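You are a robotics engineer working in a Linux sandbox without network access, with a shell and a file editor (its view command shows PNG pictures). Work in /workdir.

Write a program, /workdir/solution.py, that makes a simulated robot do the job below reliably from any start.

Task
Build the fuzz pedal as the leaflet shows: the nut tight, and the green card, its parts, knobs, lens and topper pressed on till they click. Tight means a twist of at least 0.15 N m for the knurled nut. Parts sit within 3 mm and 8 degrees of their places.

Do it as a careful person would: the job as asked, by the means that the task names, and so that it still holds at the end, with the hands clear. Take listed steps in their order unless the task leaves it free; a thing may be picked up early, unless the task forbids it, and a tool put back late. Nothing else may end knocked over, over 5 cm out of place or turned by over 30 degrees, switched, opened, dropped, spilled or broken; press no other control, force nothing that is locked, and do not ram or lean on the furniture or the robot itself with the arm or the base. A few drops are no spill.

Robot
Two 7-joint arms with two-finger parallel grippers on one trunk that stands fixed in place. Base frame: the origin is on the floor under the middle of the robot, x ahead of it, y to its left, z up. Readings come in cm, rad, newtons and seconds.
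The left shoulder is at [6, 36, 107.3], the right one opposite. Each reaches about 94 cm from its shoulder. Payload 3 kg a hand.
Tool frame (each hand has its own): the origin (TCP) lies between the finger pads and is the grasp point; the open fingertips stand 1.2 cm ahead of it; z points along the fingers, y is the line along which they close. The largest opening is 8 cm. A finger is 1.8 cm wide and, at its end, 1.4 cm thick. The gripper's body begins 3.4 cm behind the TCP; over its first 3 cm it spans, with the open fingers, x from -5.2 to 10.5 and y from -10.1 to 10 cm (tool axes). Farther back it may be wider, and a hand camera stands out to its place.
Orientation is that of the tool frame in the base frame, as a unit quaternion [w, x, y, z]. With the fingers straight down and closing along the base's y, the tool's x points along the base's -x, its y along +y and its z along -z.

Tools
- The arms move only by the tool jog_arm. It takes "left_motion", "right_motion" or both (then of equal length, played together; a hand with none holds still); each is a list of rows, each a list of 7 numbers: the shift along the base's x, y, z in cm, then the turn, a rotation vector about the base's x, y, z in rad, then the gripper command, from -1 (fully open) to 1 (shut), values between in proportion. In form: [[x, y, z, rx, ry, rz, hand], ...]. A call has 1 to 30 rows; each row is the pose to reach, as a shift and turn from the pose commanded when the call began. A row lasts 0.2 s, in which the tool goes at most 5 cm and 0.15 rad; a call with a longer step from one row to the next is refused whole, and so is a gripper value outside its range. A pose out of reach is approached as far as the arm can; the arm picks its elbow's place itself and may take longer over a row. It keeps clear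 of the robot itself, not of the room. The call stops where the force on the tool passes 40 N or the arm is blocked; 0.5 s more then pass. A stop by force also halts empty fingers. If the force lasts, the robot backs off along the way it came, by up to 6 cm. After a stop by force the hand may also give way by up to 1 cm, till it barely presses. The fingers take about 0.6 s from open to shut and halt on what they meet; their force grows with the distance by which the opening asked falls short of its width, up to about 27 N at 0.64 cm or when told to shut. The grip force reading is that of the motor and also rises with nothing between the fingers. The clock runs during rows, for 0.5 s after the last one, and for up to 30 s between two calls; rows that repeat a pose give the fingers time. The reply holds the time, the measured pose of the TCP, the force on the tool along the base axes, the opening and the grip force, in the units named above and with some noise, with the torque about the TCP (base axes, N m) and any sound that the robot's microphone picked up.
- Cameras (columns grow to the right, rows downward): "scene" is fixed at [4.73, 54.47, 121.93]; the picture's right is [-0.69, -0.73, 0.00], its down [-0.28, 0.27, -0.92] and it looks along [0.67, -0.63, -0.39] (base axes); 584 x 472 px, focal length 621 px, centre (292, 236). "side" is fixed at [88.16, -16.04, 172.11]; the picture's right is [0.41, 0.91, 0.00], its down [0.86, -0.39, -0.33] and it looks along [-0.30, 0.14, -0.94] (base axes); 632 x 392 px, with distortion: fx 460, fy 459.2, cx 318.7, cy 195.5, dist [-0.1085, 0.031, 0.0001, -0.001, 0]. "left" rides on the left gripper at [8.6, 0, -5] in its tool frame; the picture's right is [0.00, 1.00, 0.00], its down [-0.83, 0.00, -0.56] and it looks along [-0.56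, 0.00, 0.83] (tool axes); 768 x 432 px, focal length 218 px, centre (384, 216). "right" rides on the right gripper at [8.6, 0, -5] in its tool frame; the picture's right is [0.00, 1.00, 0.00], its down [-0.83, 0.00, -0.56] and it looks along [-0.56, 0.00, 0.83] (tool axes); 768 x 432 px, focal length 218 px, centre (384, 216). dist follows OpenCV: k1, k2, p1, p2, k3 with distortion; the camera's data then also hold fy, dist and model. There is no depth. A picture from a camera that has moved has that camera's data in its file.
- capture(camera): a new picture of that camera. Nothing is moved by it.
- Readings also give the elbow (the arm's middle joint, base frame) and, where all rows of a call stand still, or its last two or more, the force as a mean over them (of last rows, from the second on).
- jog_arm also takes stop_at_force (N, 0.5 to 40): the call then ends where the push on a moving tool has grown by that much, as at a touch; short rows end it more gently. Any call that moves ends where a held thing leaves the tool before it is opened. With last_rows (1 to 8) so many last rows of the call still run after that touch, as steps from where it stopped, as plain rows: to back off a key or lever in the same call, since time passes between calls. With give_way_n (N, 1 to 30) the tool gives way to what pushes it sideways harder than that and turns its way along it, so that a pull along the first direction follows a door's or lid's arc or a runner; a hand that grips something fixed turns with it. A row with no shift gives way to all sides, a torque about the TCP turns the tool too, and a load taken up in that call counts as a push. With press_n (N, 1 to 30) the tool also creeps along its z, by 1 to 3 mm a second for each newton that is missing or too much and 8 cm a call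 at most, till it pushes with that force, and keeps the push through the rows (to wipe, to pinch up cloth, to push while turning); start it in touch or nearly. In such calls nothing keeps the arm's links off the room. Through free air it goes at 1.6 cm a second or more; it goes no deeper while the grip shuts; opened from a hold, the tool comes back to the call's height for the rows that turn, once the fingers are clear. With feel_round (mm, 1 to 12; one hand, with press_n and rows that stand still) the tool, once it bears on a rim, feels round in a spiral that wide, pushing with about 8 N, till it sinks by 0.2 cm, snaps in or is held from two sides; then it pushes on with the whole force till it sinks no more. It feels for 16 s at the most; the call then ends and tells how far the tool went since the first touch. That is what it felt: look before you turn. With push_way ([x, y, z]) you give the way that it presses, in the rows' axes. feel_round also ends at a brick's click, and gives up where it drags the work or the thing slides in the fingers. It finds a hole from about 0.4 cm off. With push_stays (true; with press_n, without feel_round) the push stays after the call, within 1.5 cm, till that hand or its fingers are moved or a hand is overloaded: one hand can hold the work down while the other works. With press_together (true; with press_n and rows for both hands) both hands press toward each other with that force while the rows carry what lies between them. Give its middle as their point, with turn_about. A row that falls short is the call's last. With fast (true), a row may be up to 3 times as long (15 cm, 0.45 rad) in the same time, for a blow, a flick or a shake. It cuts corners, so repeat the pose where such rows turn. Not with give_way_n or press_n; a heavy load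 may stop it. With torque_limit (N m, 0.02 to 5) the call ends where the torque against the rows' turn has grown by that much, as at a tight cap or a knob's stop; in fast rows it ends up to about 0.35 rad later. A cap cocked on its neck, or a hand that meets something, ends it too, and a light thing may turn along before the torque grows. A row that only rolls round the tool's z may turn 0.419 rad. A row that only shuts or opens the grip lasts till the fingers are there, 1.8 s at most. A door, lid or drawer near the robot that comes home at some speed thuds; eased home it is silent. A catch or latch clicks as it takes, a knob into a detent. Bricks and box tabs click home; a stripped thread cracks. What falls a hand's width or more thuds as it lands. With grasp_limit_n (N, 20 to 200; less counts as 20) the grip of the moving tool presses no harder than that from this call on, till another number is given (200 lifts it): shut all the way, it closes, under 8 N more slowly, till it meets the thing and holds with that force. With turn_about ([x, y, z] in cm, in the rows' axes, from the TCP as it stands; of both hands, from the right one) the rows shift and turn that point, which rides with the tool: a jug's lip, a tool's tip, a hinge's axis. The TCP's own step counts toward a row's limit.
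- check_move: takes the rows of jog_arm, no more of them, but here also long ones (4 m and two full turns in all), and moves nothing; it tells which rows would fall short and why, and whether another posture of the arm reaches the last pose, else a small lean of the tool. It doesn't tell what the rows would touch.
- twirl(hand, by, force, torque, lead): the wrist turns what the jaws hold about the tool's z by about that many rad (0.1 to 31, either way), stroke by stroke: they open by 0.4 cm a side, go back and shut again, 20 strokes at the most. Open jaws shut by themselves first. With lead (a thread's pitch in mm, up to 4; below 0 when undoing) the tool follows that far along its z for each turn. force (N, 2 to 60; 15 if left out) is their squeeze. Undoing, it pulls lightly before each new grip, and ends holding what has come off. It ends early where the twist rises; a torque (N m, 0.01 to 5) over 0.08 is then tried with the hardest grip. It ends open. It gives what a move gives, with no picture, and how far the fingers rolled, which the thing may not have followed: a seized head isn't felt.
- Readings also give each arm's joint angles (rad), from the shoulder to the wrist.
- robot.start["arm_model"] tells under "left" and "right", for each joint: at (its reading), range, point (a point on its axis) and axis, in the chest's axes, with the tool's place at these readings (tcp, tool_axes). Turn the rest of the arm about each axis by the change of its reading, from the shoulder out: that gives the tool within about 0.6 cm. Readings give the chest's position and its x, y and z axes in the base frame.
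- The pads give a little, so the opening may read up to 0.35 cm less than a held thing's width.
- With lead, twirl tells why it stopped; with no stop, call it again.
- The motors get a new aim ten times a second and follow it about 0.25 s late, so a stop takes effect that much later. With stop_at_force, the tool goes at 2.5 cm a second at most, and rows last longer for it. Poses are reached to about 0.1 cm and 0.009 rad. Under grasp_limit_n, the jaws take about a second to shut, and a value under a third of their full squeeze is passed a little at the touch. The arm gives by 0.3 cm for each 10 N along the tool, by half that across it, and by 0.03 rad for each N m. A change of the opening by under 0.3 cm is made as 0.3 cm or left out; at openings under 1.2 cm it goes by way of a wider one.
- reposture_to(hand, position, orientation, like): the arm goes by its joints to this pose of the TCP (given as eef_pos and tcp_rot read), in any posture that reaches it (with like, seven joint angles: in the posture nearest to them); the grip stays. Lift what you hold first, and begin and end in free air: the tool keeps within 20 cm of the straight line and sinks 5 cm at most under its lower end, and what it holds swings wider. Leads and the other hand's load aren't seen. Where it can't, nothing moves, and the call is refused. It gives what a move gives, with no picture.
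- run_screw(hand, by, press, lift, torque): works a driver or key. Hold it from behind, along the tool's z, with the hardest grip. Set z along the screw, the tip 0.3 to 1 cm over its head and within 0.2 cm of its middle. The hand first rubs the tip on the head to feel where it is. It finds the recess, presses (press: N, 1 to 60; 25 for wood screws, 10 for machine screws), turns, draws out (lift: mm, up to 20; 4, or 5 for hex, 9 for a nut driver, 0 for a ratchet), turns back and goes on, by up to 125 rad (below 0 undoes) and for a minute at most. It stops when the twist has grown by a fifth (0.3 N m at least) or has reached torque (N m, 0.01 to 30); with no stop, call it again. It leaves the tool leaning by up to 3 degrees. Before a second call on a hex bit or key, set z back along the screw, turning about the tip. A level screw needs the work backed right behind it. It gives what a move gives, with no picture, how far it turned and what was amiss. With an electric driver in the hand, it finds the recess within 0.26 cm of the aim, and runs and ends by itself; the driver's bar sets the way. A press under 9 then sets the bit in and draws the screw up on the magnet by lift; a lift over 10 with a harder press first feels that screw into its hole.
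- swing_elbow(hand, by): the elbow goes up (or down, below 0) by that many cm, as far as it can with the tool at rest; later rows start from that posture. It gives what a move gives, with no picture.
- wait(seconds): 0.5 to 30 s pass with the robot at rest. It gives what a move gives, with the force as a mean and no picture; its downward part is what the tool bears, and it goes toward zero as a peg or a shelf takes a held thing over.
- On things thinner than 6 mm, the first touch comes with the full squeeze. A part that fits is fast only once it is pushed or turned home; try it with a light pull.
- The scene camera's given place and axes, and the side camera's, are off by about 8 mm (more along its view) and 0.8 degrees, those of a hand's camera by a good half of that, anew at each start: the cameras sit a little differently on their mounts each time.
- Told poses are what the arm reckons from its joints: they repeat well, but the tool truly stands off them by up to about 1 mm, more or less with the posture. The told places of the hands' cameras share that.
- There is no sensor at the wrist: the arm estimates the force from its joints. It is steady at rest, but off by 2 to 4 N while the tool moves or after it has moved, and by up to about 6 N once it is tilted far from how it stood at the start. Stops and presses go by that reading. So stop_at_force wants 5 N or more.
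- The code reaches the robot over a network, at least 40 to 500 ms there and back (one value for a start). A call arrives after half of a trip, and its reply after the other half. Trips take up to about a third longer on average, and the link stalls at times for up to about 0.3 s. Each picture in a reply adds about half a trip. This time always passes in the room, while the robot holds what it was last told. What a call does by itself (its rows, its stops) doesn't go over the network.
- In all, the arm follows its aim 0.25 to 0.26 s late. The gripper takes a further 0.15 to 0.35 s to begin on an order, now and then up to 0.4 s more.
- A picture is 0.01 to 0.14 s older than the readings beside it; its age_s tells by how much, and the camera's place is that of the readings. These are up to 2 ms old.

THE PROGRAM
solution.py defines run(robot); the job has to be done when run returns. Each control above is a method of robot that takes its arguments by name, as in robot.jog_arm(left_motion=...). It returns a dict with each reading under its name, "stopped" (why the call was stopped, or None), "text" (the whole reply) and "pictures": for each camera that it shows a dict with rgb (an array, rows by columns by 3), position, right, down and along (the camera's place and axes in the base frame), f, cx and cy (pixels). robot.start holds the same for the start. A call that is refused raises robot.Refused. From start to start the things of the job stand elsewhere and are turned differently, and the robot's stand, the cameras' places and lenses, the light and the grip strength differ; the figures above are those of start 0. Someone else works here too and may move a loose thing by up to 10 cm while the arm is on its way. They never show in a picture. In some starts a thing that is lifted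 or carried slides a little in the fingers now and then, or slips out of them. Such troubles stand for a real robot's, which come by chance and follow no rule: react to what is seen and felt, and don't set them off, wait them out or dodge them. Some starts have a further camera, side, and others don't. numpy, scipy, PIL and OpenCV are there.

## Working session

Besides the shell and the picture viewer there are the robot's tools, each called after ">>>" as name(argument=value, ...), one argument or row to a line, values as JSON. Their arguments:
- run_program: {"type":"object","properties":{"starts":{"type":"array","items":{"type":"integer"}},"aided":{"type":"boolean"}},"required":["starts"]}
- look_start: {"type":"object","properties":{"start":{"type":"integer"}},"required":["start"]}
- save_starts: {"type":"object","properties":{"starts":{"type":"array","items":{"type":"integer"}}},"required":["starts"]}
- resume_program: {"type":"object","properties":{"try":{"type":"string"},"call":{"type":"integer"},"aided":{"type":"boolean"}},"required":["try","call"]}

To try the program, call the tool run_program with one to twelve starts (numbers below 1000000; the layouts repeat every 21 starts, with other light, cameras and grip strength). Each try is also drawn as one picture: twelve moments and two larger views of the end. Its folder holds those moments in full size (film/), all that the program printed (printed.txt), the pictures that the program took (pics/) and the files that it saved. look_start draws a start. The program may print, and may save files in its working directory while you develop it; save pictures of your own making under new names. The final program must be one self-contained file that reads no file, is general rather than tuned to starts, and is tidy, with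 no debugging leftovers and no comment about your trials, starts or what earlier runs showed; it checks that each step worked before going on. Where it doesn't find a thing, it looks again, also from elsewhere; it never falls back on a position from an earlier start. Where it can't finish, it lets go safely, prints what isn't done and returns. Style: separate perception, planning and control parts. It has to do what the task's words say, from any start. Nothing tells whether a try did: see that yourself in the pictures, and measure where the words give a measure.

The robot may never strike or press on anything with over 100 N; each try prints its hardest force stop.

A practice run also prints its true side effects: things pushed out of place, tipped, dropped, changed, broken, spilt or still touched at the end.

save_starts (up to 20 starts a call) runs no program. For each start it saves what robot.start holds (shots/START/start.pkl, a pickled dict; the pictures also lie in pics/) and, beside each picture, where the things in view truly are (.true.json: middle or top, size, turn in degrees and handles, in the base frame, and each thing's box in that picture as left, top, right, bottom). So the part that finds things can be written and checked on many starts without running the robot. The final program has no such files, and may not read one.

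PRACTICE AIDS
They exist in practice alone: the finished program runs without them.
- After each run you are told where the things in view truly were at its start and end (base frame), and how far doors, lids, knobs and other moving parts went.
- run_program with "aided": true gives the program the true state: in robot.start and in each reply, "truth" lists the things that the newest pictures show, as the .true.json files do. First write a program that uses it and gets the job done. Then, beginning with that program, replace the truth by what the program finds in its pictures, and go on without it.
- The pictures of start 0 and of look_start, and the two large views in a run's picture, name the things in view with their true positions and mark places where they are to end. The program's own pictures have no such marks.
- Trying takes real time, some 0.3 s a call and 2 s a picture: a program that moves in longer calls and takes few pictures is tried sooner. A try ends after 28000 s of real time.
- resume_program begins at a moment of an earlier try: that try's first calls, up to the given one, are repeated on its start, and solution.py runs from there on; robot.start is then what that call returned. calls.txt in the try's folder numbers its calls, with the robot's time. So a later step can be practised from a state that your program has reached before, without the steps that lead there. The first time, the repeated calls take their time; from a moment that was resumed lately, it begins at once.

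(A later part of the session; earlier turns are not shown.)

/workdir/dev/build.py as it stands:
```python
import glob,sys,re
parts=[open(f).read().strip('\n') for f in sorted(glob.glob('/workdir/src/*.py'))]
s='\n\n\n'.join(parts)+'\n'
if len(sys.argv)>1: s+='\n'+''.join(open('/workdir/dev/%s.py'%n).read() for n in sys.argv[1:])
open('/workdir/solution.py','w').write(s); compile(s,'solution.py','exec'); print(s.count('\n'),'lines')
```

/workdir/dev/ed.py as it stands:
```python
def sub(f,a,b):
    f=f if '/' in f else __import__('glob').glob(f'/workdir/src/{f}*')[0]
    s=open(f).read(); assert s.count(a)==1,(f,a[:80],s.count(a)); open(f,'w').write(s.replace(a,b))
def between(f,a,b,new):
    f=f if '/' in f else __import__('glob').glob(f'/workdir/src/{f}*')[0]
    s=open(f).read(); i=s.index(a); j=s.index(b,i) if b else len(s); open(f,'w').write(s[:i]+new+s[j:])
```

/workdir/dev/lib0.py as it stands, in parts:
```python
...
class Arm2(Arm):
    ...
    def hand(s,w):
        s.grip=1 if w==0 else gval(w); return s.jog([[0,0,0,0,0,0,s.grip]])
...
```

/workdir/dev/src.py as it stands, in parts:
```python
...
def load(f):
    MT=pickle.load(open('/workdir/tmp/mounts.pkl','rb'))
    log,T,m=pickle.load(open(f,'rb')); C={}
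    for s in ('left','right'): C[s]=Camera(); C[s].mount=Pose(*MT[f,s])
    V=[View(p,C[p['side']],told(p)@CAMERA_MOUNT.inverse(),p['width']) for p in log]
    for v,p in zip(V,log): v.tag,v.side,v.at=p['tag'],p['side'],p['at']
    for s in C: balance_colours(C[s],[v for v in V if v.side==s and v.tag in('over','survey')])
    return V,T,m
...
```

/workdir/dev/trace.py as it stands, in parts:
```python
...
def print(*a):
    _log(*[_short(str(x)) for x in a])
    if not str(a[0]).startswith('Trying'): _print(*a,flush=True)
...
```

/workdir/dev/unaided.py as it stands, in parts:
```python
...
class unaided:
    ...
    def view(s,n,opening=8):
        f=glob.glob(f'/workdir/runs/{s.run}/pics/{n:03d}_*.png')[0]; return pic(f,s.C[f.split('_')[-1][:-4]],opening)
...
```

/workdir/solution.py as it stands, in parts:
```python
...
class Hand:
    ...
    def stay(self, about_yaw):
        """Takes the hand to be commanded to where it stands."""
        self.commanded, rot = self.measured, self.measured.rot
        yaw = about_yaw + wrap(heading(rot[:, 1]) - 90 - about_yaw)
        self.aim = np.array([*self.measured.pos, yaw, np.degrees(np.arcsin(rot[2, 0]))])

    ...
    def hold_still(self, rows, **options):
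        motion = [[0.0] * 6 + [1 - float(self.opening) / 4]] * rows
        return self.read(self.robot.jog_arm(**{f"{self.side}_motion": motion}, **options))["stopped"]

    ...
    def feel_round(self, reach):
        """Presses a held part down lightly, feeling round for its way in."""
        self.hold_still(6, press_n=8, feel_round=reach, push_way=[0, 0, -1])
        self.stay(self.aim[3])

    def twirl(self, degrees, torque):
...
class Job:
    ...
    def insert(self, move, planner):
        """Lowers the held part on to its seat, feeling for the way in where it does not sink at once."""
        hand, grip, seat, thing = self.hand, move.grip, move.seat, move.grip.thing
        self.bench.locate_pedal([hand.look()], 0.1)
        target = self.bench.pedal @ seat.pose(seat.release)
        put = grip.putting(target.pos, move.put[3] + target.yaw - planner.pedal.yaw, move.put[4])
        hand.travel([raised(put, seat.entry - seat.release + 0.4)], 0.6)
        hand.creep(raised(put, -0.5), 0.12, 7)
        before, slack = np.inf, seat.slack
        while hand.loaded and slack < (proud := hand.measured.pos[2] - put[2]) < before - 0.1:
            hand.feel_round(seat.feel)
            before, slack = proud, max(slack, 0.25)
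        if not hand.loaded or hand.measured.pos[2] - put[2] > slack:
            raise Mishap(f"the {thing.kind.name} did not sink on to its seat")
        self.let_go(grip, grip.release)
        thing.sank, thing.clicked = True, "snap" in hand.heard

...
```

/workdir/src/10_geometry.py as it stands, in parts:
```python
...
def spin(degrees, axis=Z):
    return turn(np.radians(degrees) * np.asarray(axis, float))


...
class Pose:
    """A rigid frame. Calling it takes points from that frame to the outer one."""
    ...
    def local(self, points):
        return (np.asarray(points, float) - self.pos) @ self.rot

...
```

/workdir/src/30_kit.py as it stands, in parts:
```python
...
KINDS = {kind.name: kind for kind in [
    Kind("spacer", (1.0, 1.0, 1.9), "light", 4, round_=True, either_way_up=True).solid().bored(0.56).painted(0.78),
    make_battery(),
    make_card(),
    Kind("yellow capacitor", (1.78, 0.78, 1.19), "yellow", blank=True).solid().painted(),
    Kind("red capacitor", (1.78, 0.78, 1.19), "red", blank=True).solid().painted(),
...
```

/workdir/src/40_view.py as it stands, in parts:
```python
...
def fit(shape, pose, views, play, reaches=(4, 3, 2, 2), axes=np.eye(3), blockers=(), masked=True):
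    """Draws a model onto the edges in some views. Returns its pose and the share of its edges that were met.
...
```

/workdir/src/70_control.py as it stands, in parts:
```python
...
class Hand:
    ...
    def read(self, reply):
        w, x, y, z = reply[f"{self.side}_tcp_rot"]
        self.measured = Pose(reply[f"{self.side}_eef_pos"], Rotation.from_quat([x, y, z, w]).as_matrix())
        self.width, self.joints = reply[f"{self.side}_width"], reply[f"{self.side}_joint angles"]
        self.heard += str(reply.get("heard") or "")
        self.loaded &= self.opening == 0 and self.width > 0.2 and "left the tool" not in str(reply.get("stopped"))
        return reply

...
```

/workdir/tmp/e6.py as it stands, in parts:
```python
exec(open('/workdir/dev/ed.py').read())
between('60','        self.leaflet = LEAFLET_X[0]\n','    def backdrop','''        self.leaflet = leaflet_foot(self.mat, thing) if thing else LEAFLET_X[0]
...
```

View /workdir/tmp/a.png

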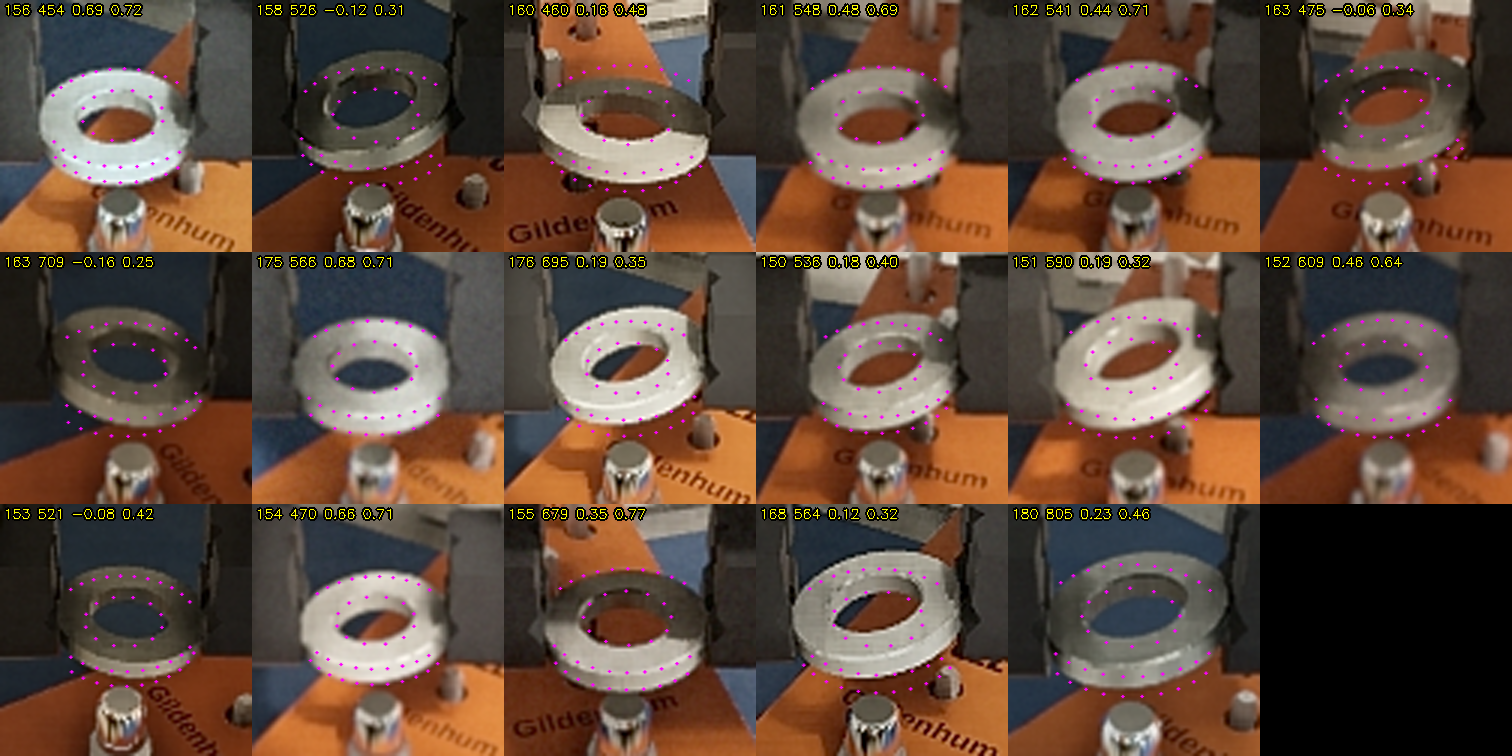

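```bash
cd /workdir && cat src/20_hand.py | head -62; sed -n 1,60p src/60_room.py; cat > tmp/t_h3.py <<'EOF'
exec(open('/workdir/dev/unaided.py').read())
out=pickle.load(open('tmp/held.pkl','rb')); k=KINDS[sys.argv[1]]
for run,n,name,s,met,e,p in out:
    if name==k.name:
        U=unaided(run,False); v=U.view(n,k.size[0]-.1); e=Pose(*e); T=v.hand
        fs=[fit(k.shape,Pose(e.pos+dz*Z,spin(a,T.rot[:,0])@spin(b,T.rot[:,1])@e.rot),[v],(0.06,0.1,0.15,8,8,5),(4,3,2,2),axes=T.rot) for a in(-12,0,12) for b in (-12,0,12) for dz in (0,.15)]
        q,m=max(fs,key=lambda f:f[1]); ax=T.rot.T@q.rot[:,2]
        print(run,n,'exp',T.local(e.pos),'seen',T.local(q.pos),'pitch %.0f roll %.0f met %.2f'%(*np.degrees(np.arcsin(ax[:2])),m), 'hand pitch %.0f'%np.degrees(np.arcsin(T.rot[2,0])))
EOF
python3 tmp/t_h3.py washer
```

```text
# ---------------------------------------------------------------------------
# Model of the hand (tool frame)
# ---------------------------------------------------------------------------

SHOULDERS = {"left": np.array([6.0, 36.0, 107.3]), "right": np.array([6.0, -36.0, 107.3])}
CAMERA_MOUNT = Pose([8.62, 0.0, -5.05], spin(-34.2, Y) @ spin(90))
FINGERTIP, WRIST = 1.22, -20.7

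# Cuts through a finger and through the rest of the hand: z, x from and to, y from and to.
FINGER_CUTS = [(FINGERTIP, -0.88, 0.88, 0.0, 1.35), (-0.55, -0.9, 0.9, 0.0, 1.5),
               (-2.1, -1.03, 1.03, 0.0, 2.6), (-3.5, -1.05, 1.05, 0.0, 2.6)]
BODY_CUTS = [[(-3.45, -1.6, 1.6, -9.7, 9.7), (-3.9, -2.3, 2.3, -10.1, 10.1), (-10.0, -3.2, 3.2, -10.4, 10.4)],
             [(-4.6, -5.3, 0.0, -1.8, 1.8), (-10.0, -5.3, 0.0, -1.8, 1.8)],
             [(-4.8, 7.0, 9.5, -1.4, 1.4), (-7.0, 4.0, 11.3, -1.4, 1.4), (-10.0, 2.0, 9.5, -1.4, 1.4)],
             [(-10.0, -5.5, 5.5, -5.5, 5.5), (-28.0, -6.5, 6.5, -6.5, 6.5)]]

# Straight edges of a shut finger, and of the gripper's body, that the hand's own camera sees.
FINGER_EDGES = np.array([[[0.687, -0.596, 1.077], [0.631, -0.147, 1.112]],
                         [[0.917, -1.415, 0.91], [0.932, -1.426, -0.301]],
                         [[0.902, -0.927, 0.802], [0.923, -0.928, -0.365]],
                         [[0.937, -1.573, -0.669], [1.029, -2.288, -1.882]],
                         [[1.061, -2.524, -2.219], [1.062, -2.53, -3.07]],
                         [[0.804, -0.789, -0.645], [-0.409, -0.79, -0.642]],
                         [[-0.879, -0.774, -0.596], [-0.904, -1.184, -1.36]]])
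BODY_EDGE = np.array([[1.568, -6.0, -3.505], [1.568, 6.0, -3.505]])


def cut_corners(cut):
    z, x0, x1, y0, y1 = cut
    return np.array([[x0, y0, z], [x1, y0, z], [x1, y1, z], [x0, y1, z]])


def both_fingers(points, opening):
    moved = points + Y * opening / 2
    return moved, moved * [1, -1, 1]


def skin(cuts, spacing):
    """Points spread over the sides and the tip of a body given by its cuts."""
    def spread(a, b):
        return np.linspace(a, b, 2 + int(np.abs(b - a).max() / spacing))

    rings = [cut_corners(c) for c in cuts]
    points = [spread(a, b) for a, b in zip(spread(rings[0][0], rings[0][1]), spread(rings[0][3], rings[0][2]))]
    for first, second in zip(rings, rings[1:]):
        for ring in np.linspace(first, second, 2 + int(abs(second[0, 2] - first[0, 2]) / (2 * spacing)))[1:]:
            points += [spread(ring[i - 1], ring[i])[1:] for i in range(4)]
    return np.vstack(points)


FINGER_SKIN = skin(FINGER_CUTS, 0.22)
BODY_SKIN = np.vstack([skin(cuts, 0.7 if cuts[0][0] > -10 else 2.0) for cuts in BODY_CUTS])


@lru_cache(maxsize=32)
def hand_edges(opening):
    shape = Shape(0.12)
    for edge in FINGER_EDGES * [1, -1, 1]:
        for a, b in both_fingers(edge, opening):
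            shape.line(a, b, X)
    shape.spacing = 0.5
    return shape.line(*BODY_EDGE, X)
# ---------------------------------------------------------------------------
# Planning. An aim is a pose of the hand: x, y, z, yaw and pitch.
# ---------------------------------------------------------------------------

def tool_pose(aim):
    return Pose(aim[:3], tool_axes(*aim[3:]))


def raised(aim, by):
    return aim + [0, 0, by, 0, 0]


def forward_lean(aim):
    return max(tool_axes(*aim[3:])[0, 2], 0)


def upright(aim):
    """The aim with the hand level; if it leaned forward, it is drawn back under the wrist."""
    return aim * [1, 1, 1, 1, 0] + [WRIST * forward_lean(aim), 0, 0, 0, 0]


def steps_along(way, shift, degrees):
    """Aims along a way, its first one left out, that lie no more than a shift and a turn apart."""
    aims = []
    for a, b in zip(way, way[1:]):
        count = np.ceil(max(np.linalg.norm(b[:3] - a[:3]) / shift, np.linalg.norm(b[3:] - a[3:]) / degrees, 1))
        aims += list(np.linspace(a, b, int(count) + 1)[1:])
    return aims


def strain(side, aim):
    """How hard an aim is on an arm: nought in the middle of its range, infinite beyond its ends."""
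    axis = tool_axes(*aim[3:])[:, 2]
    wrist = aim[:3] + WRIST * axis - SHOULDERS[side]
    along = wrist @ axis
    stretch = np.hypot(np.linalg.norm(wrist - along * axis) - 8.8, along)
    twist = abs(aim[3] - heading(aim[:3] - SHOULDERS[side]) - (18 if side == "right" else -18)) / 148
    if stretch > 70.5 or twist > 1:
        return np.inf
    wrist -= 8.8 * unit(wrist - along * axis)
    out = np.linalg.norm(wrist[:2])
    forearm = np.arctan2(-wrist[2], out) + np.arccos((stretch ** 2 + 478) / (78.6 * stretch)) + 0.21
    bent_back = np.degrees(forearm - np.arctan2(-axis[2], axis[:2] @ wrist[:2] / out))
    return np.inf if bent_back > 26 else max(0.0, stretch - 66) / 5 + twist ** 4 + max(0.0, bent_back - 5) / 25


def windings(side, aim):
    """The aim with each yaw, a full turn apart, at which the arm reaches it; and the strain."""
    aims = [np.array([*aim[:3], yaw, aim[4]]) for yaw in wrap(aim[3]) + np.array([-360, 0, 360]) if abs(yaw) < 230]
    return [(aim, cost) for aim in aims if (cost := strain(side, aim)) < np.inf]


@lru_cache(maxsize=64)
def finger_sweep(*openings):
    return np.vstack([points for opening in openings for points in both_fingers(FINGER_SKIN, opening)])


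def leaflet_foot(mat, thing):
    """How far back the leaflet must stand for a part to lie where it does. One that leans may lean on the leaflet."""
    x, y, z = mat.local(thing.pose(thing.kind.skin)).T
044_start156 454 exp [-0.021 -0.105  0.898] seen [-0.007 -0.014  0.917] pitch -0 roll 0 met 0.72 hand pitch -0
044_start158 526 exp [ 0.159 -0.058  0.887] seen [ 0.141 -0.016  0.64 ] pitch -1 roll 11 met 0.70 hand pitch 0
044_start160 460 exp [ 0.312 -0.058  0.847] seen [ 0.31  -0.001  0.876] pitch -8 roll -4 met 0.73 hand pitch 0
044_start161 548 exp [ 0.031 -0.019  0.836] seen [0.033 0.003 0.869] pitch 1 roll 2 met 0.71 hand pitch -0
044_start162 541 exp [0.109 0.023 0.855] seen [ 0.102 -0.002  0.806] pitch 1 roll 4 met 0.70 hand pitch 0
044_start163 475 exp [0.107 0.093 0.843] seen [0.095 0.022 0.609] pitch -0 roll 10 met 0.55 hand pitch 0
044_start163 709 exp [-0.026  0.09   1.123] seen [-0.031 -0.007  0.917] pitch 1 roll -9 met 0.66 hand pitch -0
044_start175 566 exp [-0.002 -0.034  0.867] seen [-0.007 -0.008  0.857] pitch 1 roll -0 met 0.71 hand pitch 0
044_start176 695 exp [0.101 0.004 0.88 ] seen [ 0.089 -0.005  0.669] pitch -0 roll 9 met 0.74 hand pitch 0
043_start150 536 exp [0.018 0.058 0.815] seen [0.009 0.01  0.715] pitch 1 roll 11 met 0.73 hand pitch 0
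043_start151 590 exp [-0.024  0.078  0.843] seen [-0.027  0.009  0.639] pitch 0 roll 14 met 0.66 hand pitch -0
043_start152 609 exp [ 0.165 -0.045  0.751] seen [0.168 0.002 0.642] pitch 1 roll 2 met 0.65 hand pitch 0
043_start153 521 exp [-0.053  0.104  1.12 ] seen [-0.054  0.019  0.947] pitch 0 roll -5 met 0.75 hand pitch 0
043_start154 470 exp [ 0.087 -0.017  0.831] seen [0.095 0.003 0.768] pitch 1 roll 4 met 0.73 hand pitch 0
043_start155 679 exp [ 0.021 -0.014  0.852] seen [0.018 0.    0.885] pitch 0 roll 2 met 0.78 hand pitch -0
043_start168 564 exp [ 0.128 -0.025  0.94 ] seen [ 0.107 -0.005  0.708] pitch -0 roll 10 met 0.80 hand pitch -0
043_start180 805 exp [0.002 0.061 0.83 ] seen [0.003 0.007 0.682] pitch -0 roll 9 met 0.64 hand pitch 0
```

```bash
cd /workdir && cat > tmp/t_h4.py <<'EOF'
import pickle,glob,sys
out=pickle.load(open('tmp/held.pkl','rb'))
for run,n,name,s,met,e,p in out:
    if name in sys.argv[1].split(','):
        d='runs/'+run; ns=sorted(int(f.split('/')[-1].split('_')[0]) for f in glob.glob(d+'/pics/*.png') if f.endswith(('left.png','right.png')) and not f.split('/')[-1].startswith('000'))
        C=[l.split() for l in open(d+'/calls.txt') if l[0].isdigit()]; caps=[i for i,c in enumerate(C) if c[3]=='capture']
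        i=caps[ns.index(n)]; j=caps[ns.index(n)+1]
        print(run,name,n,'%.2f'%met,' '.join('%.1f'%(float(C[k][1])-float(C[k-1][1])) for k in range(i+1,j) if C[k][3]=='jog_arm'))
EOF
python3 tmp/t_h4.py washer; grep -h "washer" runs/04[12]_*/trace.txt runs/03[678]_*/trace.txt | head -5; grep -c . runs/042_start144/trace.txt; sed -n 1,60p dev/trace.py
```

```text
044_start156 washer 454 0.72 1.6 5.4 2.3 1.5 1.3 3.5
044_start158 washer 526 0.31 2.0 5.4 1.7 1.7 1.6 3.1
044_start160 washer 460 0.48 1.8 5.2 1.8 1.5 1.7 1.9
044_start161 washer 548 0.69 2.0 5.2 1.7 1.6 1.4 2.8
044_start162 washer 541 0.71 1.6 5.4 1.9 1.4 1.3 2.9
044_start163 washer 475 0.34 1.8 1.4 17.4 17.0 3.9 1.6 1.8 1.6 1.6 1.4 2.1 3.8
044_start163 washer 709 0.25 1.8 5.8 1.7 1.7 1.5 2.9
044_start175 washer 566 0.71 1.8 5.2 2.0 1.6 3.0
044_start176 washer 695 0.35 1.7 5.5 1.5 1.5 2.7
043_start150 washer 536 0.40 2.2 5.1 2.1 1.9 1.7 3.0
043_start151 washer 590 0.32 1.6 5.4 1.5 1.5 2.3
043_start152 washer 609 0.64 1.7 5.0 1.4 1.5 1.3 4.5
043_start153 washer 521 0.42 1.6 5.4 1.6 1.5 1.3 2.4
043_start154 washer 470 0.71 1.5 5.0 1.4 1.3 2.6
043_start155 washer 679 0.77 1.5 5.1 1.6 1.4 1.6 1.8
043_start168 washer 564 0.32 1.7 4.9 1.7 1.6 2.9
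043_start180 washer 805 0.46 2.1 5.6 1.9 1.8 1.6 4.8
[408] ===== 10 washer cpu145 r [0.8, 0.9, -0.5, 1.3, 0.3, 0.8, 0.8]
[411]  see washer (5.69,-21.52,1.12) yaw1 t0 s0.94 v1  TRUE d[0.0, -0.0, -0.1] y0 t0
[432]  see washer (-4.10,0.04,4.18) yaw1 t1 s0.85 v2  TRUE d[-0.0, -0.1, -0.1] y-1 t0
[388] ===== 10 washer cpu81 r [-0.0, 0.6, 0.7, 2.1, -0.1, 0.6, -1.4]
[391]  see washer (5.78,-21.47,1.10) yaw0 t0 s1.08 v1  TRUE d[-0.0, -0.1, -0.1] y0 t0
161
import time as _time, pickle as _pickle, traceback as _tb
_S=dict(t=0,truth={},job=None,n=0,views=[])
_print=print
def _log(*a):
    with open('trace.txt','a') as f: _print(f"[{_S['n']}]",*a,file=f)
def print(*a):
    _log(*[_short(str(x)) for x in a])
    if not str(a[0]).startswith('Trying'): _print(*a,flush=True)
def _m(p): b=_S['job'].bench; return '('+','.join(f'{v:.2f}' for v in (b.pedal.local(p[:3]) if b else p[:3]))+')'
def _aim(a): return _m(a)+f'y{a[3]:.0f}p{a[4]:.0f}'
def _th(t): return f'{t.kind.name} {_m(t.pose.pos)} yaw{t.pose.yaw:.0f} t{t.pose.tilt:.0f} s{t.score:.2f}'
def _true(kind,pos):
    T=[t for t in _S['truth'] if kind.name.split()[-1] in t['name']]
    if not T: return ''
    t=min(T,key=lambda t:np.linalg.norm(np.array(t['centre'])[:2]-pos[:2]))
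    return f" TRUE d{(np.array(t['centre'])-pos).round(1).tolist()} y{wrap(t['yaw']+90):.0f} t{t['tilt']}"
import re as _re
def _short(s):
    s=_re.sub(r'stopped in row \d+ \(\w+ hand\): ','',s).split('; the commanded')[0]
    return {'the force on the tool changed by as much as was asked':'touch','it sank and bears again, or is held from two sides':'sank/held'}.get(s,s[:90])
class _Robot:
    def __init__(s,r): s._r=r; s.start=r.start; s.Refused=r.Refused
    def __getattr__(s,name):
        f=getattr(s._r,name)
        def call(**k):
            r=f(**k); _S['n']+=1; _S['t']=r.get('time',_S['t'])
            if name=='capture' and r.get('truth') is not None: _S['truth']=r['truth']
            side=k.get('hand') or ('left' if 'left_motion' in k else 'right')
            if name=='jog_arm': _S['q']=r.get(side+'_joint angles',r.get(side+'_joint_angles',[0]))
            if name=='twirl': _S['tw']=_S.get('tw',0)+1
            if name=='check_move':
                if 'fall short' in r['text']: _log('   short',r['text'].split('(',1)[1][:70])
            elif name!='capture' and (r.get('stopped') or r.get('heard') or 'feel_round' in k or 'out of reach' in r['text'] ) and not (name=='jog_arm' and k.get('stop_at_force',0)>15 and 'asked' in str(r.get('stopped'))):
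                x=[l for l in r['text'].split('\n') if 'since the first' in l or 'rolled' in l or 'out of reach' in l]
                _log('   ',name[:3],'feel' if 'feel_round' in k else k.get('stop_at_force',''),_m(np.array(r[side+'_eef_pos'])),'F',np.round(r[side+'_wrist_force']).tolist(),f"w{r[side+'_width']}",r.get('heard') or '',
                     _short(str(r.get('stopped'))),[l.split(':')[-1] for l in x] or '', f"stroke {_S['tw']}" if name=='twirl' else '', np.round(_S['q'],1).tolist() if 'blocked' in str(r.get('stopped')) or '40 N' in str(r.get('stopped')) else '')
            return r
        return call
def _wrap(owner,name,after=None,before=None):
    f=owner[name] if isinstance(owner,dict) else getattr(owner,name)
    def g(*a,**k):
        if before: before(*a,**k)
        r=f(*a,**k)
        if after: after(r,*a,**k)
        return r
    owner.__setitem__(name,g) if isinstance(owner,dict) else setattr(owner,name,g)
def _save(job,tag):
    b=job.bench; P=lambda p:(p.pos,p.rot); L=lambda ts:[(t.kind.name,P(t.pose),t.score) for t in ts]
    _pickle.dump(dict(mat=P(b.mat),pedal=P(b.pedal),loose=L(b.loose),fitted=L(b.fitted),side=job.hand.side,n=_S['n'],
        hands={s:(P(h.camera.mount),h.camera.gain,h.aim,P(h.commanded),h.opening) for s,h in job.hands.items()}),open(f'state_{tag}.pkl','wb'))
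def _restore(job,f):
    d=_pickle.load(open(f,'rb')); b=job.bench=Bench(Pose(*d['mat'])); b.pedal=Pose(*d['pedal'])
    b.loose,b.fitted=([Thing(KINDS[n],Pose(*p),s) for n,p,s in d[k]] for k in('loose','fitted')); job.hand=job.hands[d['side']]
    for s,(m,g,a,c,o) in d['hands'].items():
        h=job.hands[s]; h.camera.mount,h.camera.gain,h.aim,h.commanded,h.opening=Pose(*m),g,a,Pose(*c),o
def _looked(v,h): _S['views'].append((_S['n'],h.side,v.opening,(v.hand.pos,v.hand.rot),_S['truth'])); v.n=_S['n']; _pickle.dump(_S['views'],open('views.pkl','wb'))
_wrap(Hand,'look',_looked)
_wrap(Job,'__init__',lambda r,j,*a:_S.update(job=j))
_wrap(Job,'survey',lambda r,j:_log('mat',j.bench.mat.pos.round(2),f'{j.bench.mat.yaw:.2f}','pedal',j.bench.pedal.pos.round(2),f'{j.bench.pedal.yaw:.2f}','missing',[k.name for k in KINDS.values() if j.bench.missing(k)],'low',[_th(t) for t in j.bench.loose if t.score<.25]))
_wrap(Job,'install',before=lambda j,s:(_log('=====',len(j.bench.fitted),s.kind.name,f'cpu{_time.process_time():.0f}',j.hand.side[0],np.round(_S['q'],1).tolist()),_save(j,len(j.bench.fitted))))
```

```bash
cd /workdir && python3 - <<'EOF'
import glob,re,collections
C=collections.Counter(); ex={}
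for f in sorted(glob.glob('runs/0[234]*/trace.txt')):
    if int(f.split('/')[1][:3])<30: continue
    kind=None; seq=[]; last=None
    for l in open(f):
        if '=====' in l: kind=l.split()[3]
        if ' feel ' in l:
            n=int(l[1:l.index(']')]); why=re.sub(r'.*w[\d.]+ ','',l.strip()).split('[')[0].strip()[:80]
            seq.append(why); last=n
        elif seq:
            key=(kind,tuple(seq),'FAIL' if 'Trying' in l else ''); C[key]+=1; ex[key]=f.split('/')[1]+f'@{last}'; seq=[]
for k,v in sorted(C.items()): print(v,k,ex[k])
EOF
```

```text
4 ('battery', ('None',), 'FAIL') 037_start113@384
6 ('battery', ('sank/held',), '') 042_start159@165
4 ('card', ('sank/held',), '') 038_start127@184
1 ('chip', ('None',), '') 038_start125@397
2 ('chip', ('sank/held',), '') 042_start148@377
1 ('cover', ('None',), '') 037_start116@467
7 ('cover', ('sank/held',), '') 041_start143@451
1 ('knob', ('pop sank/held',), '') 042_start145@616
13 ('knob', ('sank/held',), '') 042_start159@846
1 ('lens', ('sank/held',), '') 030_start79@687
2 ('nut', ('pop sank/held',), '') 042_start146@499
1 ('red', ('None',), '') 041_start137@268
5 ('red', ('sank/held',), '') 042_start157@282
1 ('spacer', ('None',), '') 041_start143@88
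3 ('spacer', ('sank/held',), '') 042_start144@89
6 ('topper', ('sank/held',), '') 042_start147@1043
2 ('yellow', ('None',), '') 041_start141@316
5 ('yellow', ('sank/held',), '') 042_start159@555
```

```bash
cd /workdir && python3 - <<'EOF'
exec(open('dev/ed.py').read())
sub('70','''        """Presses a held part down lightly, feeling round for its way in."""
        self.hold_still(6, press_n=8, feel_round=reach, push_way=[0, 0, -1])
        self.stay(self.aim[3])
''','''        """Presses a held part down lightly, feeling round for its way in. Returns whether it felt one."""
        stopped = self.hold_still(6, press_n=8, feel_round=reach, push_way=[0, 0, -1])
        self.stay(self.aim[3])
        return "sank" in str(stopped)
''')
sub('80','''            hand.feel_round(seat.feel)
            before, slack = proud, max(slack, 0.25)
''','''            before, slack = proud, max(slack, 0.25)
            if not hand.feel_round(seat.feel):
                break
''')
EOF
python3 dev/build.py && python3 dev/mock.py 42 | tail -3; awk 'length>120' solution.py; grep -n "feel_round" solution.py; cp solution.py keep/solution_045.py; cp -r src keep/src_045
```

```text
2310 lines
The pedal is built.
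1885:    def feel_round(self, reach):
1887:        stopped = self.hold_still(6, press_n=8, feel_round=reach, push_way=[0, 0, -1])
2202:            if not hand.feel_round(seat.feel):
```

>>> run_program(
  starts=[164,165,166,167,169,170,171,172],
)

```text
start 164: the program ran to its end; ended at 1602 s after 766 calls; force stops 0; side effects: none; picture: runs/045_start164/film.png
truly, at the start (base frame, cm): pedal battery middle [64.6, 24.0, 76.9], turned 10.0 degrees; board spacer middle [74.7, 32.6, 75.9], turned -169.0 degrees; board spacer middle [76.7, 12.8, 75.9], turned -1.0 degrees; board spacer middle [68.9, 31.9, 75.9], turned -86.0 degrees; board spacer middle [72.2, 21.5, 76.9], turned -128.0 degrees; pedal cover middle [64.2, 8.8, 77.8], turned -90.0 degrees; switch washer middle [70.0, -23.5, 77.0], turned -90.0 degrees; pedal circuit card middle [64.2, 17.2, 78.8], turned -90.0 degrees; chip middle [76.7, -15.9, 75.4], turned 7.0 degrees; film capacitor middle [70.4, -28.0, 76.4], turned -24.0 degrees; film capacitor middle [60.5, -34.9, 76.4], turned -85.0 degrees; knurled nut middle [53.1, -19.6, 76.1], turned 148.0 degrees; pedal knob middle [54.7, -31.5, 76.7], turned 68.0 degrees; pedal knob middle [51.7, -3.8, 75.9], turned 99.0 degrees; pedal knob middle [73.6, -34.1, 76.7], turned -149.0 degrees; lamp lens middle [61.4, -27.5, 76.5], turned 17.0 degrees
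truly, at the end (base frame, cm): pedal battery middle [64.2, -2.1, 77.2], turned -90.0 degrees; board spacer middle [58.7, -0.1, 77.2], turned 146.0 degrees; board spacer middle [58.7, -4.1, 77.2], turned -84.0 degrees; board spacer middle [69.8, 0.0, 77.2], turned -127.0 degrees; pedal cover middle [64.2, -2.1, 78.2], turned -90.0 degrees; switch washer middle [60.0, -2.1, 80.1], turned -90.0 degrees; pedal circuit card middle [64.3, -2.0, 80.1], turned -90.0 degrees; chip middle [63.3, -0.5, 78.8], turned -90.0 degrees; film capacitor middle [64.6, -3.7, 79.0], turned -89.0 degrees; film capacitor middle [62.2, -3.7, 79.0], turned 90.0 degrees; knurled nut middle [60.1, -2.1, 80.7], turned 75.0 degrees; pedal knob middle [68.9, -0.6, 80.9], turned -90.0 degrees; pedal knob middle [68.9, -3.4, 80.9], turned -90.0 degrees; pedal knob middle [66.3, -2.0, 80.9], turned -91.0 degrees; lamp lens middle [63.3, -2.0, 80.6], turned 18.0 degrees; switch topper middle [60.1, -2.1, 82.0], turned -95.0 degrees
Trying again: the red capacitor is no longer there.
The pedal is built.

start 165: the program ran to its end; ended at 1572 s after 721 calls; force stops 0; side effects: none; picture: runs/045_start165/film.png
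truly, at the start (base frame, cm): pedal battery middle [73.3, 25.4, 76.9], turned 81.0 degrees; board spacer middle [77.9, 16.3, 75.9], turned 17.0 degrees; board spacer middle [58.5, 28.5, 75.9], turned -153.0 degrees; board spacer middle [56.0, 21.5, 76.9], turned -49.0 degrees; board spacer middle [61.3, 22.8, 76.9], turned 142.0 degrees; pedal cover middle [64.2, 3.8, 77.8], turned -90.0 degrees; switch washer middle [70.0, -28.5, 77.0], turned -90.0 degrees; pedal circuit card middle [64.2, 12.2, 78.8], turned -90.0 degrees; chip middle [58.9, -36.4, 76.4], turned 101.0 degrees; film capacitor middle [52.3, -21.4, 75.4], turned -160.0 degrees; film capacitor middle [63.8, -31.9, 76.4], turned 164.0 degrees; knurled nut middle [75.4, -37.7, 76.0], turned 10.0 degrees; pedal knob middle [73.4, -32.5, 76.7], turned -149.0 degrees; pedal knob middle [64.0, -36.2, 76.7], turned -25.0 degrees; pedal knob middle [60.5, -32.9, 76.7], turned -86.0 degrees; lamp lens middle [52.5, -9.2, 75.5], turned -121.0 degrees
truly, at the end (base frame, cm): pedal battery middle [64.3, -7.0, 77.2], turned -90.0 degrees; board spacer middle [69.9, -9.0, 77.2], turned 33.0 degrees; board spacer middle [58.7, -5.0, 77.2], turned -78.0 degrees; board spacer middle [69.9, -5.0, 77.2], turned -61.0 degrees; board spacer middle [58.7, -9.0, 77.2], turned 112.0 degrees; pedal cover middle [64.3, -7.0, 78.2], turned -90.0 degrees; switch washer middle [60.1, -7.0, 80.1], turned -86.0 degrees; pedal circuit card middle [64.3, -7.0, 80.1], turned -90.0 degrees; chip middle [63.3, -5.5, 78.8], turned -91.0 degrees; film capacitor middle [64.6, -8.7, 79.0], turned -90.0 degrees; film capacitor middle [62.2, -8.7, 79.0], turned 90.0 degrees; knurled nut middle [60.1, -7.0, 80.7], turned -2.0 degrees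; pedal knob middle [68.9, -5.6, 80.9], turned -89.0 degrees; pedal knob middle [66.3, -7.0, 80.9], turned -89.0 degrees; pedal knob middle [68.9, -8.4, 80.9], turned -90.0 degrees; lamp lens middle [63.3, -7.0, 80.6], turned -122.0 degrees
Trying again: the fingers missed the spacer.
The pedal is built.

start 166: the program ran to its end; ended at 1664 s after 804 calls; force stops 0; side effects: none; picture: runs/045_start166/film.png
truly, at the start (base frame, cm): pedal battery middle [63.7, 31.4, 75.9], turned -25.0 degrees; board spacer middle [73.4, 19.4, 75.9], turned -141.0 degrees; board spacer middle [68.2, 10.7, 76.9], turned 178.0 degrees; board spacer middle [62.0, 22.0, 76.9], turned 144.0 degrees; board spacer middle [56.7, 28.6, 75.9], turned -127.0 degrees; pedal cover middle [59.2, 3.8, 77.8], turned -90.0 degrees; switch washer middle [65.0, -28.5, 77.0], turned -90.0 degrees; pedal circuit card middle [59.2, 12.2, 78.8], turned -90.0 degrees; chip middle [56.1, -30.3, 76.4], turned -94.0 degrees; film capacitor middle [62.4, -34.7, 76.4], turned -130.0 degrees; film capacitor middle [49.6, -6.1, 76.4], turned 27.0 degrees; knurled nut middle [52.9, -37.4, 76.4], turned -68.0 degrees; pedal knob middle [65.0, -22.0, 76.7], turned -90.0 degrees; pedal knob middle [59.2, -22.0, 76.7], turned -90.0 degrees; pedal knob middle [52.3, -32.7, 76.7], turned -120.0 degrees; lamp lens middle [69.4, -34.2, 76.5], turned 34.0 degrees
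truly, at the end (base frame, cm): pedal battery middle [59.2, -7.0, 77.2], turned -91.0 degrees; board spacer middle [53.7, -9.0, 77.2], turned -140.0 degrees; board spacer middle [64.8, -9.0, 77.2], turned 176.0 degrees; board spacer middle [64.8, -5.0, 77.2], turned 143.0 degrees; board spacer middle [53.7, -4.9, 77.2], turned -171.0 degrees; pedal cover middle [59.2, -7.0, 78.2], turned -90.0 degrees; switch washer middle [55.1, -7.0, 80.1], turned -89.0 degrees; pedal circuit card middle [59.2, -7.0, 80.1], turned -90.0 degrees; chip middle [58.2, -5.5, 78.8], turned -90.0 degrees; film capacitor middle [59.5, -8.7, 79.0], turned -90.0 degrees; film capacitor middle [57.1, -8.7, 79.0], turned 90.0 degrees; knurled nut middle [55.0, -7.0, 80.7], turned -86.0 degrees; pedal knob middle [63.8, -5.6, 80.9], turned -90.0 degrees; pedal knob middle [63.8, -8.4, 80.9], turned -90.0 degrees; pedal knob middle [61.2, -7.0, 80.9], turned -89.0 degrees; lamp lens middle [58.2, -7.0, 80.6], turned 32.0 degrees
Trying again: the fingers missed the yellow capacitor.
Trying again: the fingers missed the yellow capacitor.
The pedal is built.

start 167: the program ran to its end; ended at 1565 s after 711 calls; force stops 0; side effects: none; picture: runs/045_start167/film.png
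truly, at the start (base frame, cm): pedal battery middle [58.9, 16.5, 76.9], turned -81.0 degrees; board spacer middle [64.7, 23.1, 76.9], turned 0.0 degrees; board spacer middle [82.5, 10.2, 75.9], turned -90.0 degrees; board spacer middle [77.1, 11.0, 76.9], turned 5.0 degrees; board spacer middle [65.3, 27.7, 75.9], turned -150.0 degrees; pedal cover middle [69.2, 3.8, 77.8], turned -90.0 degrees; switch washer middle [75.0, -28.5, 77.0], turned -90.0 degrees; pedal circuit card middle [69.2, 12.2, 78.8], turned -90.0 degrees; chip middle [58.1, -18.7, 76.0], turned 151.0 degrees; film capacitor middle [59.6, -7.1, 76.4], turned 55.0 degrees; film capacitor middle [63.4, -15.5, 76.6], turned -90.0 degrees; knurled nut middle [59.1, -33.9, 76.4], turned 104.0 degrees; pedal knob middle [75.2, -33.8, 76.7], turned -177.0 degrees; pedal knob middle [61.8, -38.8, 76.7], turned 180.0 degrees; pedal knob middle [79.5, -35.9, 76.7], turned -53.0 degrees; lamp lens middle [76.1, -37.3, 76.5], turned 0.0 degrees
truly, at the end (base frame, cm): pedal battery middle [69.3, -7.0, 77.2], turned -90.0 degrees; board spacer middle [63.7, -9.0, 77.2], turned -1.0 degrees; board spacer middle [74.8, -9.0, 77.2], turned -104.0 degrees; board spacer middle [74.9, -5.0, 77.2], turned 4.0 degrees; board spacer middle [63.7, -5.0, 77.2], turned 167.0 degrees; pedal cover middle [69.3, -7.0, 78.2], turned -90.0 degrees; switch washer middle [65.0, -7.0, 80.1], turned -91.0 degrees; pedal circuit card middle [69.3, -7.0, 80.1], turned -90.0 degrees; chip middle [68.3, -5.5, 78.8], turned -90.0 degrees; film capacitor middle [69.6, -8.7, 79.0], turned 90.0 degrees; film capacitor middle [67.2, -8.7, 79.0], turned -90.0 degrees; knurled nut middle [65.1, -7.0, 80.7], turned 94.0 degrees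; pedal knob middle [73.9, -8.4, 80.9], turned -90.0 degrees; pedal knob middle [71.3, -7.0, 80.9], turned -90.0 degrees; pedal knob middle [73.9, -5.6, 80.9], turned -90.0 degrees; lamp lens middle [68.3, -7.0, 80.6], turned -1.0 degrees
Trying again: the arm fell short.
The pedal is built.

start 169: the program ran to its end; ended at 1417 s after 668 calls; force stops 0; side effects: none; picture: runs/045_start169/film.png
truly, at the start (base frame, cm): pedal battery middle [71.1, 18.6, 76.9], turned -95.0 degrees; board spacer middle [53.1, 9.2, 75.9], turned -169.0 degrees; board spacer middle [54.9, 18.6, 76.9], turned 160.0 degrees; board spacer middle [73.1, 11.2, 76.9], turned -137.0 degrees; board spacer middle [57.1, 27.0, 75.9], turned 142.0 degrees; pedal cover middle [62.2, -4.3, 77.8], turned -90.0 degrees; switch washer middle [70.0, -33.5, 77.0], turned -90.0 degrees; pedal circuit card middle [64.2, 7.2, 78.8], turned -90.0 degrees; chip middle [53.8, -30.0, 76.4], turned -46.0 degrees; film capacitor middle [64.4, -20.5, 76.6], turned -90.0 degrees; film capacitor middle [76.0, -25.9, 75.6], turned 7.0 degrees; knurled nut middle [58.3, -44.2, 76.4], turned 13.0 degrees; pedal knob middle [57.3, -36.0, 76.7], turned 53.0 degrees; pedal knob middle [52.3, -39.3, 75.7], turned 28.0 degrees; pedal knob middle [52.3, -19.9, 75.7], turned -121.0 degrees; lamp lens middle [64.7, -43.5, 76.5], turned 122.0 degrees
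truly, at the end (base frame, cm): pedal battery middle [64.3, -11.9, 77.2], turned -91.0 degrees; board spacer middle [69.9, -13.9, 77.2], turned -169.0 degrees; board spacer middle [58.7, -13.9, 77.2], turned 145.0 degrees; board spacer middle [69.9, -9.9, 77.2], turned -138.0 degrees; board spacer middle [58.7, -10.0, 77.2], turned 141.0 degrees; pedal cover middle [64.3, -12.0, 78.2], turned -90.0 degrees; switch washer middle [60.1, -12.0, 80.1], turned -90.0 degrees; pedal circuit card middle [64.3, -12.0, 80.1], turned -90.0 degrees; chip middle [63.3, -10.5, 78.8], turned -90.0 degrees; film capacitor middle [64.6, -13.7, 79.0], turned -90.0 degrees; film capacitor middle [62.2, -13.7, 79.0], turned 90.0 degrees; knurled nut middle [60.1, -12.0, 80.7], turned -8.0 degrees; pedal knob middle [68.9, -10.6, 80.9], turned -90.0 degrees; pedal knob middle [66.3, -12.0, 80.9], turned -89.0 degrees; pedal knob middle [68.9, -13.4, 80.9], turned -89.0 degrees; lamp lens middle [63.3, -12.0, 80.6], turned 124.0 degrees
The pedal is built.

start 170: the program ran to its end; ended at 1864 s after 767 calls; force stops 0; side effects: none; picture: runs/045_start170/film.png
truly, at the start (base frame, cm): pedal battery middle [62.6, 30.5, 76.9], turned -147.0 degrees; board spacer middle [58.2, 23.2, 76.9], turned -163.0 degrees; board spacer middle [65.4, 15.4, 75.9], turned 17.0 degrees; board spacer middle [44.2, 32.0, 75.9], turned -14.0 degrees; board spacer middle [47.5, 30.4, 76.9], turned 28.0 degrees; pedal cover middle [54.2, 8.8, 77.8], turned -90.0 degrees; switch washer middle [60.0, -23.5, 77.0], turned -90.0 degrees; pedal circuit card middle [54.2, 17.2, 78.8], turned -90.0 degrees; chip middle [64.3, -26.6, 76.4], turned 51.0 degrees; film capacitor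 middle [62.7, -30.4, 76.4], turned 158.0 degrees; film capacitor middle [57.5, -32.1, 76.4], turned 166.0 degrees; knurled nut middle [52.2, -28.4, 76.4], turned 71.0 degrees; pedal knob middle [60.0, -17.0, 76.7], turned -90.0 degrees; pedal knob middle [42.6, -15.5, 75.7], turned -20.0 degrees; pedal knob middle [41.6, -12.5, 75.9], turned -78.0 degrees; lamp lens middle [65.9, -12.1, 75.6], turned -92.0 degrees
truly, at the end (base frame, cm): pedal battery middle [54.2, -1.9, 77.2], turned -90.0 degrees; board spacer middle [59.8, 0.1, 77.2], turned -163.0 degrees; board spacer middle [59.8, -3.9, 77.2], turned 13.0 degrees; pedal cover middle [54.2, -1.9, 78.2], turned -90.0 degrees; switch washer middle [50.1, -1.9, 80.1], turned -60.0 degrees; pedal circuit card middle [54.3, -1.9, 80.1], turned -90.0 degrees; chip middle [53.3, -0.4, 78.8], turned -90.0 degrees; film capacitor middle [54.6, -3.6, 79.0], turned 90.0 degrees; film capacitor middle [52.2, -3.6, 79.0], turned 90.0 degrees; knurled nut middle [50.1, -1.9, 80.7], turned 53.0 degrees; pedal knob middle [58.9, -3.3, 80.9], turned -90.0 degrees; pedal knob middle [56.3, -1.9, 80.9], turned -89.0 degrees; pedal knob middle [58.9, -0.5, 80.9], turned -91.0 degrees; lamp lens middle [53.3, -1.9, 80.6], turned 26.0 degrees; switch topper middle [50.1, -1.9, 82.0], turned 160.0 degrees; parcel middle [74.2, 67.0, 78.5], turned -90.0 degrees
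The pedal is built.

start 171: the program ran to its end; ended at 1557 s after 740 calls; force stops 0; side effects: none; picture: runs/045_start171/film.png
truly, at the start (base frame, cm): pedal battery middle [72.5, 18.0, 75.9], turned -12.0 degrees; board spacer middle [56.4, 28.2, 75.9], turned -35.0 degrees; board spacer middle [65.5, 27.9, 75.9], turned -61.0 degrees; board spacer middle [50.4, 25.0, 76.9], turned -99.0 degrees; board spacer middle [52.6, 31.6, 75.9], turned -110.0 degrees; pedal cover middle [59.2, 3.8, 77.8], turned -90.0 degrees; switch washer middle [65.0, -28.5, 77.0], turned -90.0 degrees; pedal circuit card middle [59.2, 12.2, 78.8], turned -90.0 degrees; chip middle [65.4, -15.5, 77.0], turned -90.0 degrees; film capacitor middle [50.1, -36.7, 76.4], turned -128.0 degrees; film capacitor middle [56.7, -38.9, 76.4], turned 38.0 degrees; knurled nut middle [59.2, -28.5, 76.4], turned -90.0 degrees; pedal knob middle [64.1, -34.7, 76.7], turned -142.0 degrees; pedal knob middle [58.4, -34.7, 76.7], turned 85.0 degrees; pedal knob middle [51.4, -31.1, 76.7], turned 24.0 degrees; lamp lens middle [68.0, -36.8, 76.5], turned -167.0 degrees
truly, at the end (base frame, cm): pedal battery middle [59.3, -7.0, 77.2], turned -90.0 degrees; board spacer middle [64.8, -5.0, 77.2], turned -6.0 degrees; board spacer middle [53.7, -9.0, 77.2], turned -31.0 degrees; board spacer middle [64.8, -9.0, 77.2], turned -101.0 degrees; board spacer middle [53.7, -5.0, 77.2], turned -109.0 degrees; pedal cover middle [59.2, -6.9, 78.2], turned -90.0 degrees; switch washer middle [55.1, -7.0, 80.1], turned -82.0 degrees; pedal circuit card middle [59.3, -7.0, 80.1], turned -90.0 degrees; film capacitor middle [59.6, -8.7, 79.0], turned -90.0 degrees; film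 capacitor middle [57.2, -8.7, 79.0], turned 90.0 degrees; knurled nut middle [55.1, -7.0, 80.7], turned -109.0 degrees; pedal knob middle [61.3, -7.0, 80.9], turned -89.0 degrees; pedal knob middle [63.9, -5.6, 80.9], turned -90.0 degrees; pedal knob middle [63.9, -8.4, 80.9], turned -89.0 degrees; lamp lens middle [58.3, -7.0, 80.6], turned -167.0 degrees; switch topper middle [55.1, -7.0, 82.0], turned 105.0 degrees
The pedal is built.

start 172: the program ran to its end; ended at 1724 s after 819 calls; force stops 0; side effects: none; picture: runs/045_start172/film.png
truly, at the start (base frame, cm): pedal battery middle [67.4, 17.2, 75.9], turned -103.0 degrees; board spacer middle [44.1, 13.2, 76.9], turned 135.0 degrees; board spacer middle [45.4, 25.5, 75.9], turned -29.0 degrees; board spacer middle [45.5, 4.1, 76.9], turned 65.0 degrees; board spacer middle [58.4, 11.9, 76.9], turned -145.0 degrees; pedal cover middle [54.2, -1.2, 77.8], turned -90.0 degrees; switch washer middle [60.0, -33.5, 77.0], turned -90.0 degrees; pedal circuit card middle [54.2, 7.2, 78.8], turned -90.0 degrees; chip middle [64.5, -11.9, 76.4], turned 42.0 degrees; film capacitor middle [44.8, -12.0, 76.4], turned 105.0 degrees; film capacitor middle [42.7, -31.5, 75.4], turned 19.0 degrees; knurled nut middle [44.1, -42.8, 76.4], turned 0.0 degrees; pedal knob middle [60.1, -39.4, 76.7], turned 173.0 degrees; pedal knob middle [41.7, -21.6, 75.9], turned 99.0 degrees; pedal knob middle [53.7, -39.0, 76.7], turned -159.0 degrees; lamp lens middle [50.0, -42.8, 76.5], turned -170.0 degrees
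truly, at the end (base frame, cm): pedal battery middle [54.2, -12.0, 77.2], turned -90.0 degrees; board spacer middle [48.7, -14.0, 77.2], turned 136.0 degrees; board spacer middle [48.7, -10.0, 77.2], turned -11.0 degrees; board spacer middle [59.9, -14.0, 77.2], turned 62.0 degrees; board spacer middle [59.9, -10.0, 77.2], turned 125.0 degrees; pedal cover middle [54.3, -12.0, 78.2], turned -90.0 degrees; switch washer middle [50.1, -12.0, 80.1], turned -90.0 degrees; pedal circuit card middle [54.3, -12.0, 80.1], turned -90.0 degrees; chip middle [53.3, -10.5, 78.8], turned -91.0 degrees; film capacitor middle [54.6, -13.7, 79.0], turned 90.0 degrees; film capacitor middle [52.2, -13.7, 79.0], turned 90.0 degrees; knurled nut middle [50.1, -12.0, 80.7], turned -20.0 degrees; pedal knob middle [56.3, -12.0, 80.9], turned -90.0 degrees; pedal knob middle [58.9, -13.4, 80.9], turned -89.0 degrees; pedal knob middle [58.9, -10.6, 80.9], turned -90.0 degrees; lamp lens middle [53.3, -12.0, 80.6], turned -169.0 degrees
Trying again: the spacer did not sink on to its seat.
Trying again: the spacer did not sink on to its seat.
The pedal is built.
```

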